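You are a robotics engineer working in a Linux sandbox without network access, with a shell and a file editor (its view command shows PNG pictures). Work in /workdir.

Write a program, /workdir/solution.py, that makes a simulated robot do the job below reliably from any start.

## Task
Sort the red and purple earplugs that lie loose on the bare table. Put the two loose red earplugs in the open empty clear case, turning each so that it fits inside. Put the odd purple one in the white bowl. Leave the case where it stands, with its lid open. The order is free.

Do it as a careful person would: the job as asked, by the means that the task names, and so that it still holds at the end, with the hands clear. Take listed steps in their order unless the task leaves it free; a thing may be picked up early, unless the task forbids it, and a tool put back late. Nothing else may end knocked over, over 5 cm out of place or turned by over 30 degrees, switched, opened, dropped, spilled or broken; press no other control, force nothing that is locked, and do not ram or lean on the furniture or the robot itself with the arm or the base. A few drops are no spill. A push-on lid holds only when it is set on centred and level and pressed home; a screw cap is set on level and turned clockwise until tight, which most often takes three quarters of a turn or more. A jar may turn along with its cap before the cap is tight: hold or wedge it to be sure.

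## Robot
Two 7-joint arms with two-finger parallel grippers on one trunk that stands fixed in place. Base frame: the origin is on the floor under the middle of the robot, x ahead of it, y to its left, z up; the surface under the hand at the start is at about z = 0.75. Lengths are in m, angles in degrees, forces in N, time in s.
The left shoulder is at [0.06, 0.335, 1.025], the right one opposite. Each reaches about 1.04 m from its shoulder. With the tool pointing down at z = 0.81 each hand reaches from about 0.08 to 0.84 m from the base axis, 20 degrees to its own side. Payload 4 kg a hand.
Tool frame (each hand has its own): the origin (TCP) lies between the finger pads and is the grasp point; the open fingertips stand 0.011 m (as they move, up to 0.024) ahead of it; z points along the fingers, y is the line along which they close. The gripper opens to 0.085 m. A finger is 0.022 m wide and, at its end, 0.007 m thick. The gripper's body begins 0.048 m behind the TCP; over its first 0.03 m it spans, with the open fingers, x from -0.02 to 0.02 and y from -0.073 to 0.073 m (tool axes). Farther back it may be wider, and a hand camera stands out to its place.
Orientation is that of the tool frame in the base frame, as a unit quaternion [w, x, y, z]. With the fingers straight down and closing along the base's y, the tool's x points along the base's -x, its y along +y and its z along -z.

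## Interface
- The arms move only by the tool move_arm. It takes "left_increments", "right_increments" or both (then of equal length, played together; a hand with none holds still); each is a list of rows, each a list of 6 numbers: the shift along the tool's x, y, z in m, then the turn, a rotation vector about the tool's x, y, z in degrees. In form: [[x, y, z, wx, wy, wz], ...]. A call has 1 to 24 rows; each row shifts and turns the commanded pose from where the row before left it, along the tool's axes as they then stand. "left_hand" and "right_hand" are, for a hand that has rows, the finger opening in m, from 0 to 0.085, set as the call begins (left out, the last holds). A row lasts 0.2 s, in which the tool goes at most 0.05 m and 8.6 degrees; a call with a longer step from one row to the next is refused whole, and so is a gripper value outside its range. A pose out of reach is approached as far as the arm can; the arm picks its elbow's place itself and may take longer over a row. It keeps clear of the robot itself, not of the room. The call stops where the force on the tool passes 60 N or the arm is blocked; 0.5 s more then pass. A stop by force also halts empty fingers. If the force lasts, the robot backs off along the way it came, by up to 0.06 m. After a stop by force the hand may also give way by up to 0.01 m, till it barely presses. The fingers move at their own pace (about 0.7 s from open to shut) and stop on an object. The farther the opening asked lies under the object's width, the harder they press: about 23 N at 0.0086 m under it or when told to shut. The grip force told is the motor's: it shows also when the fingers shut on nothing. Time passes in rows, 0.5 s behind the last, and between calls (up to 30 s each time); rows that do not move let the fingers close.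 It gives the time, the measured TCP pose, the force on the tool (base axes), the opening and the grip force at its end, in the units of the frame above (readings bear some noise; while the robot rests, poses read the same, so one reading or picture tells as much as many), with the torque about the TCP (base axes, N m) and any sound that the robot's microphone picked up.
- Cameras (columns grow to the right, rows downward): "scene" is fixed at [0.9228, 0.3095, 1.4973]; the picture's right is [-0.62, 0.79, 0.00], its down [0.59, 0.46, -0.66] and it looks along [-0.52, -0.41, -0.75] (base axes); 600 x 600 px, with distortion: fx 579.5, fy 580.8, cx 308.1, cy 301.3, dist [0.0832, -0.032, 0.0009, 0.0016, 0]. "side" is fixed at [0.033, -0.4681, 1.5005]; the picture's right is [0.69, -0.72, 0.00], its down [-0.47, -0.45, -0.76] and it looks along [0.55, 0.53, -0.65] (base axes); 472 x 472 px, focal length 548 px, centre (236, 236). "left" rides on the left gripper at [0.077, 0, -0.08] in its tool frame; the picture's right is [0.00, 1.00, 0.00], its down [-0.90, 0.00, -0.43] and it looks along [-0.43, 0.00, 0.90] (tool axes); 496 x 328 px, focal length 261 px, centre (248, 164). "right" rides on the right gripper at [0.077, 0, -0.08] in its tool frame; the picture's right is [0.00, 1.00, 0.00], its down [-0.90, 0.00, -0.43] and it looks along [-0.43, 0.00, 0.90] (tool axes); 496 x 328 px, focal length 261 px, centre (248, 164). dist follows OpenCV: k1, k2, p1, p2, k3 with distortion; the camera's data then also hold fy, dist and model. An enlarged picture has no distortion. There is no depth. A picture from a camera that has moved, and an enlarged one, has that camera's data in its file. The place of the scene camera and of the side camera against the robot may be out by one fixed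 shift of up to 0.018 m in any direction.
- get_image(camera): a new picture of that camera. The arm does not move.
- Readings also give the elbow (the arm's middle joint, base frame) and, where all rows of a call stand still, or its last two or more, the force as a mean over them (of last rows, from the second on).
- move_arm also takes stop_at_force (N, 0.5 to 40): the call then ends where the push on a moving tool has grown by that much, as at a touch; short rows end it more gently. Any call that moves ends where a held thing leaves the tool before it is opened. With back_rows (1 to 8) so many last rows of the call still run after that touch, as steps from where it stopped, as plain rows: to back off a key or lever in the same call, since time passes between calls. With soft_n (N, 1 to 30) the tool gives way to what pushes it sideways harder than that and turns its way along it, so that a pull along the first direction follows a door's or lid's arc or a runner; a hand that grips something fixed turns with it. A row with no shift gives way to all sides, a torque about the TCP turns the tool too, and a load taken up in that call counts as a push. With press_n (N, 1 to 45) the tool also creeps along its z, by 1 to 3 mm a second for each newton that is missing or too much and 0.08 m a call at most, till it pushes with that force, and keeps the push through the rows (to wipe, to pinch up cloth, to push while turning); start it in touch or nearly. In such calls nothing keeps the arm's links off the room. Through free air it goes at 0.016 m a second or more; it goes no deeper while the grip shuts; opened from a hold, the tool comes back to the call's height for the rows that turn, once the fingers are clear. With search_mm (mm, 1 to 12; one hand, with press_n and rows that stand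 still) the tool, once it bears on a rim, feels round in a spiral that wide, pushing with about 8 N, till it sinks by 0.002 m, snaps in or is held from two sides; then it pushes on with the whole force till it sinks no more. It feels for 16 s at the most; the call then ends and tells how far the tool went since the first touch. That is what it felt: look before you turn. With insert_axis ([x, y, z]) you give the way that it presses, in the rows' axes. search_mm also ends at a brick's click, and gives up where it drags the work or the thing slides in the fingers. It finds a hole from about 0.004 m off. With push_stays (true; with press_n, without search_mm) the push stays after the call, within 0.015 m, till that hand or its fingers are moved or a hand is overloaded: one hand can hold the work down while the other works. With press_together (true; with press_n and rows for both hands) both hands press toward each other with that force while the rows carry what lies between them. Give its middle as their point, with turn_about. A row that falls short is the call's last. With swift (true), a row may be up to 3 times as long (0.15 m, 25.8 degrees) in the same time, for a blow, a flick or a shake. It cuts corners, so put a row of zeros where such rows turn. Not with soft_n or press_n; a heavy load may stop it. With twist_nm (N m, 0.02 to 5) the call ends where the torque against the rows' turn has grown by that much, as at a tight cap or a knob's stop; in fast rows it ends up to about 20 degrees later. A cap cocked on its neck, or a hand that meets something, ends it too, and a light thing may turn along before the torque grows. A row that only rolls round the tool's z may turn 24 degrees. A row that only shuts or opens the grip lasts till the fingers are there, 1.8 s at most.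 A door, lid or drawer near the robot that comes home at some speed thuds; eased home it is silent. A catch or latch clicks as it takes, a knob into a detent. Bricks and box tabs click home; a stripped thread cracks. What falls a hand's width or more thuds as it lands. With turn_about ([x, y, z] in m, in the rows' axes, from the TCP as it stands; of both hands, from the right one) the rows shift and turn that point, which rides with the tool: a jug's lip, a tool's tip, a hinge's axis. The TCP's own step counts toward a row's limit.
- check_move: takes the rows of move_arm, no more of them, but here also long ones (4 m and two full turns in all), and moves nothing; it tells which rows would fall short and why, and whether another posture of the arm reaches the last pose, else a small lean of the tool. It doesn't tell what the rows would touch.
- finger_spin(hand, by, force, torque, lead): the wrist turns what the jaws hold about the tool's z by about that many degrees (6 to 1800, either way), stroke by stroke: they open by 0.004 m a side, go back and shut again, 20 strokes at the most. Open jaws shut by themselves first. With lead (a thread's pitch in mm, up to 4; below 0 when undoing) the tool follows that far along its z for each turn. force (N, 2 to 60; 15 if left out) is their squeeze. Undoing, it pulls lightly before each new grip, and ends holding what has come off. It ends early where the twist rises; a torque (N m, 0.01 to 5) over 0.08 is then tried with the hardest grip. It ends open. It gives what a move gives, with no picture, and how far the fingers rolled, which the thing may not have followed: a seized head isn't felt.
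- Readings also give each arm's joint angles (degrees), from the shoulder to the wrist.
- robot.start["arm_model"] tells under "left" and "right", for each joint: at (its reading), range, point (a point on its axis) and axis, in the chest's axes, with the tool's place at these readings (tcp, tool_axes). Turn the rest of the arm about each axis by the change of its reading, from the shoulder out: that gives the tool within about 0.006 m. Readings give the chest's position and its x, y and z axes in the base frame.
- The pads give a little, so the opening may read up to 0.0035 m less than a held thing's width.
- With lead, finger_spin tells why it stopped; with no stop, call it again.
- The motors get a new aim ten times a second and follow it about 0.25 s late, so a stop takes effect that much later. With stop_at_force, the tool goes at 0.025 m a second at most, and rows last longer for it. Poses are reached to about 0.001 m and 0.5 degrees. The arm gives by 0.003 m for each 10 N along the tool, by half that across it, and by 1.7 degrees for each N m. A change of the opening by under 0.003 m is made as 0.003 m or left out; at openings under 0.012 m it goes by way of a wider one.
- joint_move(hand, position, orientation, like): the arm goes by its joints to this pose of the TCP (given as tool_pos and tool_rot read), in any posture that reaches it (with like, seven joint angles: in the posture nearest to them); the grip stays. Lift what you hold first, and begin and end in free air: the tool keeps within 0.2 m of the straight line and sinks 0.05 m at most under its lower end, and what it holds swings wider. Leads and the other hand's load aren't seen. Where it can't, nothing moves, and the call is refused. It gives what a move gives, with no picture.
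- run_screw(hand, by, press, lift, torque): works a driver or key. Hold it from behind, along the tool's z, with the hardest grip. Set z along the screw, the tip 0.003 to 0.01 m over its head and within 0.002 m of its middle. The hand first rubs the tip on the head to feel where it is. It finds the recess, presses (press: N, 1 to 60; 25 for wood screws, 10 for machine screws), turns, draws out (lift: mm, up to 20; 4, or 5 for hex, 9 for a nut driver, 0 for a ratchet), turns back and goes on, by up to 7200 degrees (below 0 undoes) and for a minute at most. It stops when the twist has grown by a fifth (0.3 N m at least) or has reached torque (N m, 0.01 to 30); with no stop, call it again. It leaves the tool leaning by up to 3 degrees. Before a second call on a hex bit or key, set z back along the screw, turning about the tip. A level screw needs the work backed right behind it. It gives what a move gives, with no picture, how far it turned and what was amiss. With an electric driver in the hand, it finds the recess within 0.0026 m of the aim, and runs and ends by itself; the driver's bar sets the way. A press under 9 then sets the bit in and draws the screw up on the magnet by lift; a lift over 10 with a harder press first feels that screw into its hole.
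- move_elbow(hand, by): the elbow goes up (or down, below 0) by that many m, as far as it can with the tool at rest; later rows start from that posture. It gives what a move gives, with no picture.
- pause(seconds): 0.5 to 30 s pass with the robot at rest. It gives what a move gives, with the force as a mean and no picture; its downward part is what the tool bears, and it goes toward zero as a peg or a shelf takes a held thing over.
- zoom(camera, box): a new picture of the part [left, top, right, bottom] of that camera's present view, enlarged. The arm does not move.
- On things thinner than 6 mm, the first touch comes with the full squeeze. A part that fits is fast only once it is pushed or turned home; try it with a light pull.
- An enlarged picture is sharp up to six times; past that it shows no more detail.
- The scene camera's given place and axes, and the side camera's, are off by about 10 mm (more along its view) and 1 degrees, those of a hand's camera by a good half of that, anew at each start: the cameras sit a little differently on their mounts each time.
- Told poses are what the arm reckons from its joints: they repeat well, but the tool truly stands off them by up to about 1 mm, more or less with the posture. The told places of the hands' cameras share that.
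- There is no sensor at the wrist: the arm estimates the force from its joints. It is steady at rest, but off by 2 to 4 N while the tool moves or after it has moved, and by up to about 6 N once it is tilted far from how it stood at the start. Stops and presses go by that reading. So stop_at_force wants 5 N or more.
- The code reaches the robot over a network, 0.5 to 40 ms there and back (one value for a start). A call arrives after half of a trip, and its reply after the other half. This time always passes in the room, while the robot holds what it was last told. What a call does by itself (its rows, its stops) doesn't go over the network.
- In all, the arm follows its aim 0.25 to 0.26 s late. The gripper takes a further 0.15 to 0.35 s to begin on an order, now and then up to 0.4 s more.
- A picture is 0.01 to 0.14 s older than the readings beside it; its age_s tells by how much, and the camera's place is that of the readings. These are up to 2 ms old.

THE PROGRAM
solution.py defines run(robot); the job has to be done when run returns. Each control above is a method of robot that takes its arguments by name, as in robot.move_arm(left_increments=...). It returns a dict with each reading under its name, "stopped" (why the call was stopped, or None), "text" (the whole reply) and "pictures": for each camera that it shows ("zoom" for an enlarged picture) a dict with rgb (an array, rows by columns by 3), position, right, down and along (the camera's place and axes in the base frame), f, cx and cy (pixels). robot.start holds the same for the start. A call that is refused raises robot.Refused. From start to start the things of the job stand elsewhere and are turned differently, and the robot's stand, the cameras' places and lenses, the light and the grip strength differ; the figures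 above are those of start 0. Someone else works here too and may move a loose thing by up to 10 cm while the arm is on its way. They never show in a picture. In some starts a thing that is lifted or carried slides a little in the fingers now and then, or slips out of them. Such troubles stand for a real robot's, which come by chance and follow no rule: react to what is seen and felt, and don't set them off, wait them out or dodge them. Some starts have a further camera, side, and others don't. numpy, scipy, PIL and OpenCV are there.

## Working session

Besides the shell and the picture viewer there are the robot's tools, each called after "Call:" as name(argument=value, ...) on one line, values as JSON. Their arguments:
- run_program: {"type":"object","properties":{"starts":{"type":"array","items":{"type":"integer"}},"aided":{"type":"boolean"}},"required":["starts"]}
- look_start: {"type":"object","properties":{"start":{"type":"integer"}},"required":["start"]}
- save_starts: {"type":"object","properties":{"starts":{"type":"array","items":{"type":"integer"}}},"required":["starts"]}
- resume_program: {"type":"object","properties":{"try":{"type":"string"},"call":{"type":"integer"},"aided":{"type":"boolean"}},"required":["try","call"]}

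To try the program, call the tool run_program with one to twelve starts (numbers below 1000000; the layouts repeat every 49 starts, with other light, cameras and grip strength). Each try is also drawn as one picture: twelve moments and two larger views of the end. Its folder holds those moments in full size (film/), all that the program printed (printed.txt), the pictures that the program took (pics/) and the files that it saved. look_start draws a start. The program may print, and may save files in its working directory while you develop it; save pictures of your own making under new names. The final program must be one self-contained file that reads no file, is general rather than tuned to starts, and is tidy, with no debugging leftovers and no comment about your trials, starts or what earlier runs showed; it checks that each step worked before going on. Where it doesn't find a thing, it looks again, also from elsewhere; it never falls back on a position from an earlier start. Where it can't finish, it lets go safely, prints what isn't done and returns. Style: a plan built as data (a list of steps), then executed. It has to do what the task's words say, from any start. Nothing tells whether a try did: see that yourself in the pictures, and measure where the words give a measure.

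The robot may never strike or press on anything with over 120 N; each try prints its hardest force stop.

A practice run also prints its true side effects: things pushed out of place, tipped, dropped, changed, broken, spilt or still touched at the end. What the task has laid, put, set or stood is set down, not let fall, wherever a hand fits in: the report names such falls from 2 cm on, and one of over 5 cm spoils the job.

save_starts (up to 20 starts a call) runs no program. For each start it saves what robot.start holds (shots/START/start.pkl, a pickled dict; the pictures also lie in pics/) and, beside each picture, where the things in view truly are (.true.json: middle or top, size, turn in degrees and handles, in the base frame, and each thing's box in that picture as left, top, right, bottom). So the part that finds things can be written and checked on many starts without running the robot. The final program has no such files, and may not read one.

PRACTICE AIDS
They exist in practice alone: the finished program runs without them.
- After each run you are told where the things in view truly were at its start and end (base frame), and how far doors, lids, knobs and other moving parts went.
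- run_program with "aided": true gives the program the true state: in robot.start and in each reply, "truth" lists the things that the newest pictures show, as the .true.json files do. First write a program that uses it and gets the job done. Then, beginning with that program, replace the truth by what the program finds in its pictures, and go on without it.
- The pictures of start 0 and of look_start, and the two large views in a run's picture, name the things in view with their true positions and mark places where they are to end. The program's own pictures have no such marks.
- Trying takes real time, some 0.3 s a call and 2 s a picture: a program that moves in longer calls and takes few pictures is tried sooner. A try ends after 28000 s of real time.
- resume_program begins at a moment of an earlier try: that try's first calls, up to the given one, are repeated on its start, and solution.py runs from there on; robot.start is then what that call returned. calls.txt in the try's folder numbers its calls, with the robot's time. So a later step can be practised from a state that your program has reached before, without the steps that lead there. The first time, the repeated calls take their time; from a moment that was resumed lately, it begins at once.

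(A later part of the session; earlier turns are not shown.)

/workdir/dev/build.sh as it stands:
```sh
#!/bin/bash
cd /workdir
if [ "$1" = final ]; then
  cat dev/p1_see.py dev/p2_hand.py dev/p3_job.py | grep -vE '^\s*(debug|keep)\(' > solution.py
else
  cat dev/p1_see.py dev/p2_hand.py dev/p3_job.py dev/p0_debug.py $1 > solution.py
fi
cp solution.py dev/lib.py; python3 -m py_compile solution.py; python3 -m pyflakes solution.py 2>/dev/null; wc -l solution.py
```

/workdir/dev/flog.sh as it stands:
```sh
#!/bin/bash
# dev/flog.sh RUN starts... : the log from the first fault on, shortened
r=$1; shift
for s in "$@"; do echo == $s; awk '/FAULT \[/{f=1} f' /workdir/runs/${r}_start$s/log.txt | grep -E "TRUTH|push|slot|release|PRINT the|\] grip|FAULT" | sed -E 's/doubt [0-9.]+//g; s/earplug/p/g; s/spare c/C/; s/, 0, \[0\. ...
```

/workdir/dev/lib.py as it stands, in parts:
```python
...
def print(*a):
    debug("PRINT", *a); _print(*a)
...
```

Call:
run_program(starts=[17,14,19,28,16], aided=true)

```text
start 17: the program ran to its end; ended at 262 s after 135 calls; force stops 0; side effects: none; picture: runs/017_start17/film.png
truly, at the start (base frame, m): earplug middle [0.861, -0.061, 0.755], turned -28.0 degrees; spare case middle [0.477, 0.059, 0.755], turned 162.0 degrees; earplug middle [0.509, 0.117, 0.755], turned 80.0 degrees; earplug middle [0.476, 0.189, 0.755], turned 165.0 degrees; bowl middle [0.477, -0.091, 0.773], turned 19.0 degrees; case lid middle [0.466, 0.025, 0.767], turned to 145.3 degrees (shut 0.0, open 170.0); case lid middle [0.696, -0.15, 0.784], turned to -0.0 degrees (shut 0.0, open 170.0); case lid middle [0.694, -0.113, 0.784], turned to -0.0 degrees (shut 0.0, open 170.0); earplug middle [0.689, -0.152, 0.775], turned -79.0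 degrees; sorting tray middle [0.58, 0.28, 0.761], turned -88.0 degrees; earplug middle [0.694, -0.119, 0.775], turned 3.0 degrees; earplug middle [0.693, -0.106, 0.775], turned -177.0 degrees; earplug case middle [0.696, -0.15, 0.773], turned -172.0 degrees; earplug case middle [0.694, -0.113, 0.773], turned -90.0 degrees; earplug middle [0.702, -0.148, 0.775], turned 101.0 degrees; case lid middle [0.695, -0.146, 0.766], turned to -0.0 degrees (shut 0.0, open 170.0)
truly, at the end (base frame, m): earplug middle [0.484, 0.059, 0.757], turned -76.0 degrees; spare case middle [0.477, 0.059, 0.755], turned 162.0 degrees; earplug middle [0.471, 0.059, 0.757], turned 104.0 degrees; earplug middle [0.479, -0.09, 0.762], turned 135.0 degrees; bowl middle [0.477, -0.091, 0.773], turned 20.0 degrees; jar lid middle [0.63, -0.45, 0.859], turned 180.0 degrees; spare zip bag middle [0.577, 0.553, 0.751]; knobbed jar middle [0.63, -0.45, 0.8], turned 180.0 degrees; sorting tray middle [0.58, 0.28, 0.761], turned -88.0 degrees; kitchen scale tare button middle [0.729, 0.495, 0.769], slid to -0.0 (shut 0.0, open 0.002)
truly, parts that move: case lid turns from 0 (shut) to 170 (open) degrees: 145.3 at the start, 145.3 to 145.4 on the way, 145.4 at the end; case lid turns from 0 (shut) to 170 (open) degrees: -0 at the start, -0 to -0 on the way, -0 at the end; case lid turns from 0 (shut) to 170 (open) degrees: -0 at the start, -0 to -0 on the way, -0 at the end; case lid turns from 0 (shut) to 170 (open) degrees: -0 at the start, -0 to -0 on the way, -0 at the end; kitchen scale tare button slides from 0 (shut) to 2 (open) mm: -0 at the start, -0 to -0 on the way, -0 at the end; case lid turns from 0 (shut) to 170 (open) degrees: 145.3 at the start, 145.3 to 145.4 on the way, 145.4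 at the end; case lid turns from 0 (shut) to 170 (open) degrees: -0 at the start, -0 to -0 on the way, -0 at the end; case lid turns from 0 (shut) to 170 (open) degrees: -0 at the start, -0 to -0 on the way, -0 at the end
done: the purple earplug in the white bowl
done: the first red earplug in the case
done: the second red earplug in the case
done: the purple earplug still in the white bowl

start 14: the program ran to its end; ended at 305 s after 156 calls; force stops 0; side effects: none; picture: runs/017_start14/film.png
truly, at the start (base frame, m): earplug middle [0.679, -0.057, 0.755], turned -169.0 degrees; spare case middle [0.594, 0.015, 0.755], turned -159.0 degrees; earplug middle [0.678, 0.251, 0.755], turned -51.0 degrees; earplug middle [0.528, 0.124, 0.755], turned -27.0 degrees; bowl middle [0.549, -0.09, 0.773], turned -82.0 degrees; sorting tray middle [0.58, 0.28, 0.761], turned -88.0 degrees; earplug middle [0.755, 0.291, 0.76]; earplug middle [0.764, 0.245, 0.76]; case lid middle [0.607, -0.018, 0.767], turned to 145.3 degrees (shut 0.0, open 170.0); case lid middle [0.695, -0.15, 0.784], turned to -0.0 degrees (shut 0.0, open 170.0); earplug middle [0.766, 0.336, 0.76]; earplug middle [0.689, -0.152, 0.775], turned -79.0 degrees; case lid middle [0.694, -0.113, 0.784], turned to -0.0 degrees (shut 0.0, open 170.0); sorting tray middle [0.78, 0.28, 0.761], turned -93.0 degrees; earplug middle [0.694, -0.12, 0.775], turned 3.0 degrees; earplug case middle [0.695, -0.15, 0.773], turned -172.0 degrees
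truly, at the end (base frame, m): earplug middle [0.591, 0.012, 0.757], turned 91.0 degrees; spare case middle [0.594, 0.015, 0.755], turned -159.0 degrees; earplug middle [0.602, 0.019, 0.757], turned -71.0 degrees; earplug middle [0.55, -0.087, 0.762], turned -39.0 degrees; bowl middle [0.549, -0.09, 0.773], turned -82.0 degrees; jar lid middle [0.63, -0.45, 0.859], turned 180.0 degrees; spare zip bag middle [0.577, 0.553, 0.751]; knobbed jar middle [0.63, -0.45, 0.8], turned 180.0 degrees; sorting tray middle [0.58, 0.28, 0.761], turned -88.0 degrees
truly, parts that move: case lid turns from 0 (shut) to 170 (open) degrees: 145.3 at the start, 145.3 to 145.4 on the way, 145.4 at the end; case lid turns from 0 (shut) to 170 (open) degrees: -0 at the start, -0 to -0 on the way, -0 at the end; case lid turns from 0 (shut) to 170 (open) degrees: -0 at the start, -0 to -0 on the way, -0 at the end; case lid turns from 0 (shut) to 170 (open) degrees: -0 at the start, -0 to -0 on the way, -0 at the end; case lid turns from 0 (shut) to 170 (open) degrees: 145.3 at the start, 145.3 to 145.4 on the way, 145.4 at the end; case lid turns from 0 (shut) to 170 (open) degrees: -0 at the start, -0 to -0 on the way, -0 at the end; case lid turns from 0 (shut) to 170 (open) degrees: -0 at the start, -0 to -0 on the way, -0 at the end; case lid turns from 0 (shut) to 170 (open) degrees: -0 at the start, -0 to -0 on the way, -0 at the end
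done: the purple earplug in the white bowl
done: the first red earplug in the case
done: the second red earplug in the case
done: the purple earplug still in the white bowl

start 19: the program ran to its end; ended at 263 s after 134 calls; force stops 0; side effects: none; picture: runs/017_start19/film.png
truly, at the start (base frame, m): earplug middle [0.775, -0.005, 0.755], turned -51.0 degrees; spare case middle [0.601, 0.04, 0.755], turned 84.0 degrees; earplug middle [0.539, 0.121, 0.755], turned 114.0 degrees; earplug middle [0.733, 0.151, 0.755], turned 170.0 degrees; bowl middle [0.535, -0.109, 0.773], turned -123.0 degrees; sorting tray middle [0.58, 0.28, 0.761], turned -88.0 degrees; case lid middle [0.566, 0.044, 0.767], turned to 145.3 degrees (shut 0.0, open 170.0); jar lid middle [0.63, -0.45, 0.859], turned 180.0 degrees; case lid middle [0.696, -0.15, 0.784], turned to -0.0 degrees (shut 0.0, open 170.0); earplug middle [0.689, -0.152, 0.775], turned -79.0 degrees; case lid middle [0.697, -0.187, 0.766], turned to -0.0 degrees (shut 0.0, open 170.0); earplug case middle [0.696, -0.15, 0.773], turned -172.0 degrees; case lid middle [0.694, -0.113, 0.784], turned to -0.0 degrees (shut 0.0, open 170.0); earplug middle [0.702, -0.148, 0.775], turned 101.0 degrees; earplug middle [0.691, -0.189, 0.758], turned -80.0 degrees; earplug middle [0.694, -0.119, 0.775], turned 3.0 degrees
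truly, at the end (base frame, m): earplug middle [0.606, 0.041, 0.759], turned 31.0 degrees; spare case middle [0.602, 0.045, 0.755], turned 85.0 degrees; earplug middle [0.599, 0.049, 0.758], turned -150.0 degrees; earplug middle [0.536, -0.108, 0.762], turned 138.0 degrees; bowl middle [0.535, -0.109, 0.773], turned -123.0 degrees; jar lid middle [0.63, -0.45, 0.859], turned 180.0 degrees; knobbed jar middle [0.63, -0.45, 0.8], turned 180.0 degrees; sorting tray middle [0.58, 0.28, 0.761], turned -88.0 degrees
truly, parts that move: case lid turns from 0 (shut) to 170 (open) degrees: 145.3 at the start, 145.3 to 145.3 on the way, 145.3 at the end; case lid turns from 0 (shut) to 170 (open) degrees: -0 at the start, -0 to -0 on the way, -0 at the end; case lid turns from 0 (shut) to 170 (open) degrees: -0 at the start, -0 to -0 on the way, -0 at the end; case lid turns from 0 (shut) to 170 (open) degrees: -0 at the start, -0 to -0 on the way, -0 at the end; case lid turns from 0 (shut) to 170 (open) degrees: -0 at the start, -0 to -0 on the way, -0 at the end; kitchen scale tare button slides from 0 (shut) to 2 (open) mm: -0 at the start, -0 to -0 on the way, -0 at the end; case lid turns from 0 (shut) to 170 (open) degrees: 145.3 at the start, 145.3 to 146.3 on the way, 146.3 at the end; case lid turns from 0 (shut) to 170 (open) degrees: -0 at the start, -0 to -0 on the way, -0 at the end
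done: the purple earplug in the white bowl
done: the first red earplug in the case
done: the second red earplug in the case
done: the purple earplug still in the white bowl

start 28: the program ran to its end; ended at 331 s after 168 calls; force stops 0; side effects: none; picture: runs/017_start28/film.png
truly, at the start (base frame, m): earplug middle [0.713, 0.034, 0.755], turned -7.0 degrees; spare case middle [0.62, 0.024, 0.755], turned 71.0 degrees; earplug middle [0.783, 0.163, 0.755], turned 31.0 degrees; earplug middle [0.671, 0.26, 0.755], turned 2.0 degrees; bowl middle [0.537, -0.085, 0.773], turned 165.0 degrees; sorting tray middle [0.58, 0.28, 0.761], turned -88.0 degrees; case lid middle [0.586, 0.035, 0.767], turned to 145.3 degrees (shut 0.0, open 170.0); case lid middle [0.694, -0.113, 0.784], turned to -0.0 degrees (shut 0.0, open 170.0); case lid middle [0.695, -0.15, 0.784], turned to -0.0 degrees (shut 0.0, open 170.0); earplug middle [0.689, -0.152, 0.775], turned -79.0 degrees; earplug middle [0.694, -0.12, 0.775], turned 3.0 degrees; earplug middle [0.693, -0.106, 0.775], turned -177.0 degrees; earplug case middle [0.694, -0.113, 0.773], turned -90.0 degrees; earplug case middle [0.695, -0.15, 0.773], turned -172.0 degrees; case lid middle [0.694, -0.109, 0.766], turned to -0.0 degrees (shut 0.0, open 170.0); earplug middle [0.686, -0.111, 0.758], turned -81.0 degrees
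truly, at the end (base frame, m): earplug middle [0.621, 0.029, 0.757], turned -49.0 degrees; spare case middle [0.62, 0.024, 0.755], turned 71.0 degrees; earplug middle [0.615, 0.017, 0.757], turned -33.0 degrees; earplug middle [0.537, -0.085, 0.762], turned -42.0 degrees; bowl middle [0.537, -0.085, 0.773], turned 165.0 degrees; jar lid middle [0.63, -0.45, 0.859], turned 180.0 degrees; spare zip bag middle [0.577, 0.553, 0.751]; knobbed jar middle [0.63, -0.45, 0.8], turned 180.0 degrees; sorting tray middle [0.58, 0.28, 0.761], turned -88.0 degrees
truly, parts that move: case lid turns from 0 (shut) to 170 (open) degrees: 145.3 at the start, 145.3 to 145.9 on the way, 145.9 at the end; case lid turns from 0 (shut) to 170 (open) degrees: -0 at the start, -0 to -0 on the way, -0 at the end; case lid turns from 0 (shut) to 170 (open) degrees: -0 at the start, -0 to -0 on the way, -0 at the end; case lid turns from 0 (shut) to 170 (open) degrees: -0 at the start, -0 to -0 on the way, -0 at the end; kitchen scale tare button slides from 0 (shut) to 2 (open) mm: -0 at the start, -0 to -0 on the way, -0 at the end; case lid turns from 0 (shut) to 170 (open) degrees: 145.3 at the start, 145.3 to 145.9 on the way, 145.9 at the end; case lid turns from 0 (shut) to 170 (open) degrees: -0 at the start, -0 to -0 on the way, -0 at the end; case lid turns from 0 (shut) to 170 (open) degrees: -0 at the start, -0 to -0 on the way, -0 at the end
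done: the purple earplug in the white bowl
done: the first red earplug in the case
done: the second red earplug in the case
done: the purple earplug still in the white bowl

start 16: the program ran to its end; ended at 274 s after 140 calls; force stops 0; side effects: none; picture: runs/017_start16/film.png
truly, at the start (base frame, m): earplug middle [0.597, -0.106, 0.755], turned 30.0 degrees; spare case middle [0.471, -0.165, 0.755], turned 53.0 degrees; earplug middle [0.486, 0.115, 0.755], turned -79.0 degrees; earplug middle [0.489, 0.193, 0.755], turned 166.0 degrees; bowl middle [0.561, -0.271, 0.773], turned -96.0 degrees; case lid middle [0.442, -0.144, 0.767], turned to 145.3 degrees (shut 0.0, open 170.0); jar lid middle [0.63, -0.45, 0.859], turned 180.0 degrees; case lid middle [0.695, -0.15, 0.784], turned to -0.0 degrees (shut 0.0, open 170.0); earplug middle [0.689, -0.152, 0.775], turned -79.0 degrees; knobbed jar middle [0.63, -0.45, 0.8], turned 180.0 degrees; case lid middle [0.697, -0.187, 0.766], turned to -0.0 degrees (shut 0.0, open 170.0); earplug case middle [0.695, -0.15, 0.773], turned -172.0 degrees; earplug middle [0.691, -0.189, 0.758], turned -80.0 degrees; earplug middle [0.702, -0.149, 0.775], turned 101.0 degrees; case lid middle [0.694, -0.113, 0.784], turned to -0.0 degrees (shut 0.0, open 170.0); earplug middle [0.694, -0.12, 0.775], turned 3.0 degrees
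truly, at the end (base frame, m): earplug middle [0.474, -0.159, 0.757], turned -13.0 degrees; spare case middle [0.471, -0.165, 0.755], turned 54.0 degrees; earplug middle [0.469, -0.171, 0.757], turned -22.0 degrees; earplug middle [0.563, -0.27, 0.762], turned -173.0 degrees; bowl middle [0.561, -0.271, 0.773], turned -96.0 degrees; jar lid middle [0.63, -0.45, 0.859], turned 180.0 degrees; knobbed jar middle [0.63, -0.45, 0.8], turned 180.0 degrees; sorting tray middle [0.58, 0.28, 0.761], turned -88.0 degrees; case lid middle [0.443, -0.144, 0.767], turned to 145.4 degrees (shut 0.0, open 170.0)
truly, parts that move: case lid turns from 0 (shut) to 170 (open) degrees: 145.3 at the start, 145.3 to 145.4 on the way, 145.4 at the end; case lid turns from 0 (shut) to 170 (open) degrees: -0 at the start, -0 to -0 on the way, -0 at the end; case lid turns from 0 (shut) to 170 (open) degrees: -0 at the start, -0 to -0 on the way, -0 at the end; case lid turns from 0 (shut) to 170 (open) degrees: -0 at the start, -0 to -0 on the way, -0 at the end; case lid turns from 0 (shut) to 170 (open) degrees: 145.3 at the start, 145.3 to 145.4 on the way, 145.4 at the end; kitchen scale tare button slides from 0 (shut) to 2 (open) mm: -0 at the start, -0 to -0 on the way, -0 at the end; case lid turns from 0 (shut) to 170 (open) degrees: -0 at the start, -0 to -0 on the way, -0 at the end; case lid turns from 0 (shut) to 170 (open) degrees: -0 at the start, -0 to -0 on the way, -0 at the end
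done: the purple earplug in the white bowl
done: the first red earplug in the case
done: the second red earplug in the case
done: the purple earplug still in the white bowl
```

```bash
cd /workdir && dev/flog.sh 017 17 14 19 28 16 | grep -v "\] grip Grip(Pose(\[[0-9. -]* 751.7"
```

```text
== 17
[75] FAULT [bias, 1, 0, -7, 40, 1]
[78] release Pose([476.2 59.3 763.4] yaw 112 lean [0. 0.]) [-0.317 0.217 0.1 ] 0.0087 None
[85] slot -2.436 [-4.96 6.27] 38.34
[85] TRUTH case [[C, [477, 59, 755], 162], [p, [477, 57, 757], 112, 1, [0.752, 0.763]]]
[94] grip Grip(Pose([860.5 -61.3 757.7] yaw -27 lean [ 29. -15.]) open 0.022 held Plug(r [-1.2 -0. 1.8] yaw 0 pitch 33 ) sq True cost 8.6) plug Plug(r [860.5 -61.3 755.5] yaw -27 pitch 0 )
[109] release Pose([484.4 62.2 770.2] yaw -70 lean [ 11. -31.]) [-0.717 0.101 0.12 ] 0.0095 None
[115] slot -1.969 [-4.8 5.76] 39.79
[115] TRUTH case [[p, [485, 59, 763], -72, 7, [0.756, 0.77]], [C, [477, 59, 755], 162], [p, [476, 57, 757], 112, 1, [0.752, 0.763]]]
[121] push Pose([503.4 46.8 762.8] yaw -18 lean [0. 0.]) [-5.69 1.89 0. ] 0.5968 None
[126] push Pose([481.8 59.1 762.8] yaw -18 lean [0. 0.]) [0. 0. 0.] 0.7967 None
[131] TRUTH case [[p, [484, 59, 757], -76, 45, [0.749, 0.765]], [C, [477, 59, 755], 162], [p, [471, 59, 757], 104, 1, [0.752, 0.763]]]
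== 14
[91] FAULT [bias, 1, 0, -7, -25, 1]
[94] release Pose([593.7 14.5 763.4] yaw -94 lean [0. 0.]) [ 0.387 -0.452 0.3 ] 0.0096 None
[100] slot -2.011 [1.91 9.82] -11.01
[100] TRUTH case [[p, [593, 12, 757], 85, 2, [0.751, 0.763]], [C, [594, 15, 755], -159]]
[126] release Pose([603.7 15.8 764.2] yaw -80 lean [0. 0.]) [-0.018 0.178 -0.5 ] 0.0092 None
[134] slot -0.08481 [ 0.04 10. ] -0.2349
[134] TRUTH case [[p, [592, 12, 757], 90, 1, [0.752, 0.763]], [C, [594, 15, 755], -159], [p, [603, 17, 759], -73, 22, [0.75, 0.769]]]
[140] push Pose([618.1 29.9 762.8] yaw 20 lean [0. 0.]) [-4.57 -1.72 0. ] 0.8372 None
[145] push Pose([599.2 19.4 762.8] yaw 20 lean [0. 0.]) [0. 0. 0.] 0.9103 None
[150] TRUTH case [[p, [591, 12, 757], 91, 1, [0.752, 0.763]], [C, [594, 15, 755], -159], [p, [602, 19, 757], -71, 1, [0.752, 0.763]]]
== 19
[75] FAULT [bias, 1, 2, -7, 45, 1]
[78] release Pose([599.9 40.7 763.4] yaw 39 lean [0. 0.]) [-0.555 -0.171 0.8 ] 0.0087 None
[84] slot -2.503 [-5.18 6.1 ] 40.32
[84] TRUTH case [[C, [601, 40, 755], 84], [p, [601, 41, 757], -145, 1, [0.752, 0.763]]]
[93] grip Grip(Pose([775.6 -5.7 754.5] yaw -50 lean [ 10. -12.]) open 0.022 held Plug(r [ 0.2 0. -0.9] yaw 0 pitch 15 ) sq True cost 6.1) plug Plug(r [775.6 -5.7 755.5] yaw -50 pitch 0 )
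[108] release Pose([605.9 33. 767. ] yaw 34 lean [12. 8.]) [ 0.063 -0.32 0.443] 0.0093 None
[114] slot -2.124 [-5.05 5.55] 42.3
[114] TRUTH case [[p, [606, 35, 764], 32, 5, [0.757, 0.77]], [C, [601, 40, 755], 84], [p, [600, 42, 757], -143, 1, [0.752, 0.763]]]
[120] push Pose([598.1 15.5 762.8] yaw -6 lean [0. 0.]) [0.58 5.75 0. ] 0.2322 None
[125] push Pose([601.9 35.5 762.8] yaw -6 lean [0. 0.]) [0. 0. 0.] 1.577 None
[130] TRUTH case [[p, [606, 41, 759], 31, 23, [0.751, 0.767]], [C, [602, 45, 755], 85], [p, [599, 49, 758], -150, 32, [0.75, 0.766]]]
== 28
[75] FAULT [bias, 1, 0, -7.5, -40, 1]
[78] release Pose([621.3 23.9 763.4] yaw -59 lean [0. 0.]) [0.118 0.449 0.3 ] 0.0092 None
[84] slot -2.53 [5.05 8.86] -18.38
[84] TRUTH case [[p, [619, 26, 757], -58, 1, [0.752, 0.763]], [C, [620, 24, 755], 71]]
[93] grip Grip(Pose([783.8 163.2 752.8] yaw 30 lean [5. 3.]) open 0.022 held Plug(r [ 0.3 -0. -2.6] yaw 0 pitch 6 ) sq True cost 3.2) plug Plug(r [783.8 163.2 755.5] yaw 30 pitch 0 )
[108] release Pose([613.3 17.2 765.4] yaw -37 lean [ 5. -4.]) [-0.247 -0.57 0.074] 0.0085 None
[114] slot -1.625 [2.44 8.66] -15.75
[114] TRUTH case [[p, [620, 28, 757], -55, 1, [0.752, 0.763]], [C, [620, 24, 755], 71], [p, [614, 17, 760], -35, 30, [0.749, 0.771]]]
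[120] push Pose([595.5 25.2 770.7] yaw 71 lean [-15. 5.]) [ 5.76 -1.97 0. ] 0.3587 None
[125] push Pose([615.8 17.9 762.8] yaw -19 lean [0. 0.]) [0. 0. 0.] 4.461 None
[131] slot -1.081 [2.98 8.55] -12.84
[131] TRUTH case [[p, [620, 28, 757], -52, 1, [0.752, 0.763]], [C, [620, 24, 755], 71], [p, [614, 17, 760], -35, 29, [0.749, 0.771]]]
[137] push Pose([596.2 25.3 770.1] yaw 71 lean [-15. 5.]) [ 5.04 -1.7 0. ] 0.5169 None
[142] push Pose([615.8 18.4 762.8] yaw -19 lean [0. 0.]) [0. 0. 0.] 4.351 None
[148] slot -0.8347 [2.83 8.6 ] -11.86
[148] TRUTH case [[p, [620, 29, 757], -52, 1, [0.752, 0.763]], [C, [620, 24, 755], 71], [p, [615, 17, 760], -36, 29, [0.749, 0.771]]]
[154] push Pose([596.1 25.4 769.9] yaw 71 lean [-15. 5.]) [ 4.65 -1.6 0. ] 0.608 None
[159] push Pose([615.6 19.1 762.8] yaw -19 lean [0. 0.]) [0. 0. 0.] 1.424 None
[164] TRUTH case [[p, [621, 29, 757], -49, 1, [0.752, 0.763]], [C, [620, 24, 755], 71], [p, [615, 17, 757], -33, 1, [0.752, 0.763]]]
== 16
[77] FAULT [bias, 1, 0, -7.5, 25, 1]
[80] release Pose([ 471.2 -165.3 763.4] yaw -12 lean [0. 0.]) [-0.147 0.505 0.1 ] 0.0092 None
[86] slot -2.264 [-4.79 7.68] 25.61
[86] TRUTH case [[p, [469, -164, 757], -11, 1, [0.752, 0.763]], [C, [471, -165, 755], 53]]
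[114] release Pose([ 470.6 -174.7 764.2] yaw -11 lean [0. 0.]) [-0.417 0.177 0.5 ] 0.0087 None
[120] slot -1.856 [-4.23 9.28] 13.2
[120] TRUTH case [[p, [470, -163, 757], -11, 3, [0.751, 0.763]], [C, [471, -165, 755], 53], [p, [469, -174, 760], -16, 29, [0.749, 0.771]]]
[126] push Pose([ 452.6 -183.7 762.8] yaw -36 lean [0. 0.]) [4.08 5.56 0. ] 0.4836 None
[131] push Pose([ 468.8 -169.5 762.8] yaw -36 lean [0. 0.]) [0. 0. 0.] 0.5999 None
[136] TRUTH case [[p, [474, -159, 757], -13, 1, [0.752, 0.763]], [C, [471, -165, 755], 54], [p, [469, -171, 757], -22, 1, [0.752, 0.763]]]
```

```bash
cd /workdir; dev/build.sh; python3 -c "print([n%49 for n in [60495,245027,38073,980001,1523,104,494956,157,735021,416,4915,211746]])"
```

```text
1353 solution.py
[29, 27, 0, 1, 4, 6, 7, 10, 21, 24, 15, 17]
```

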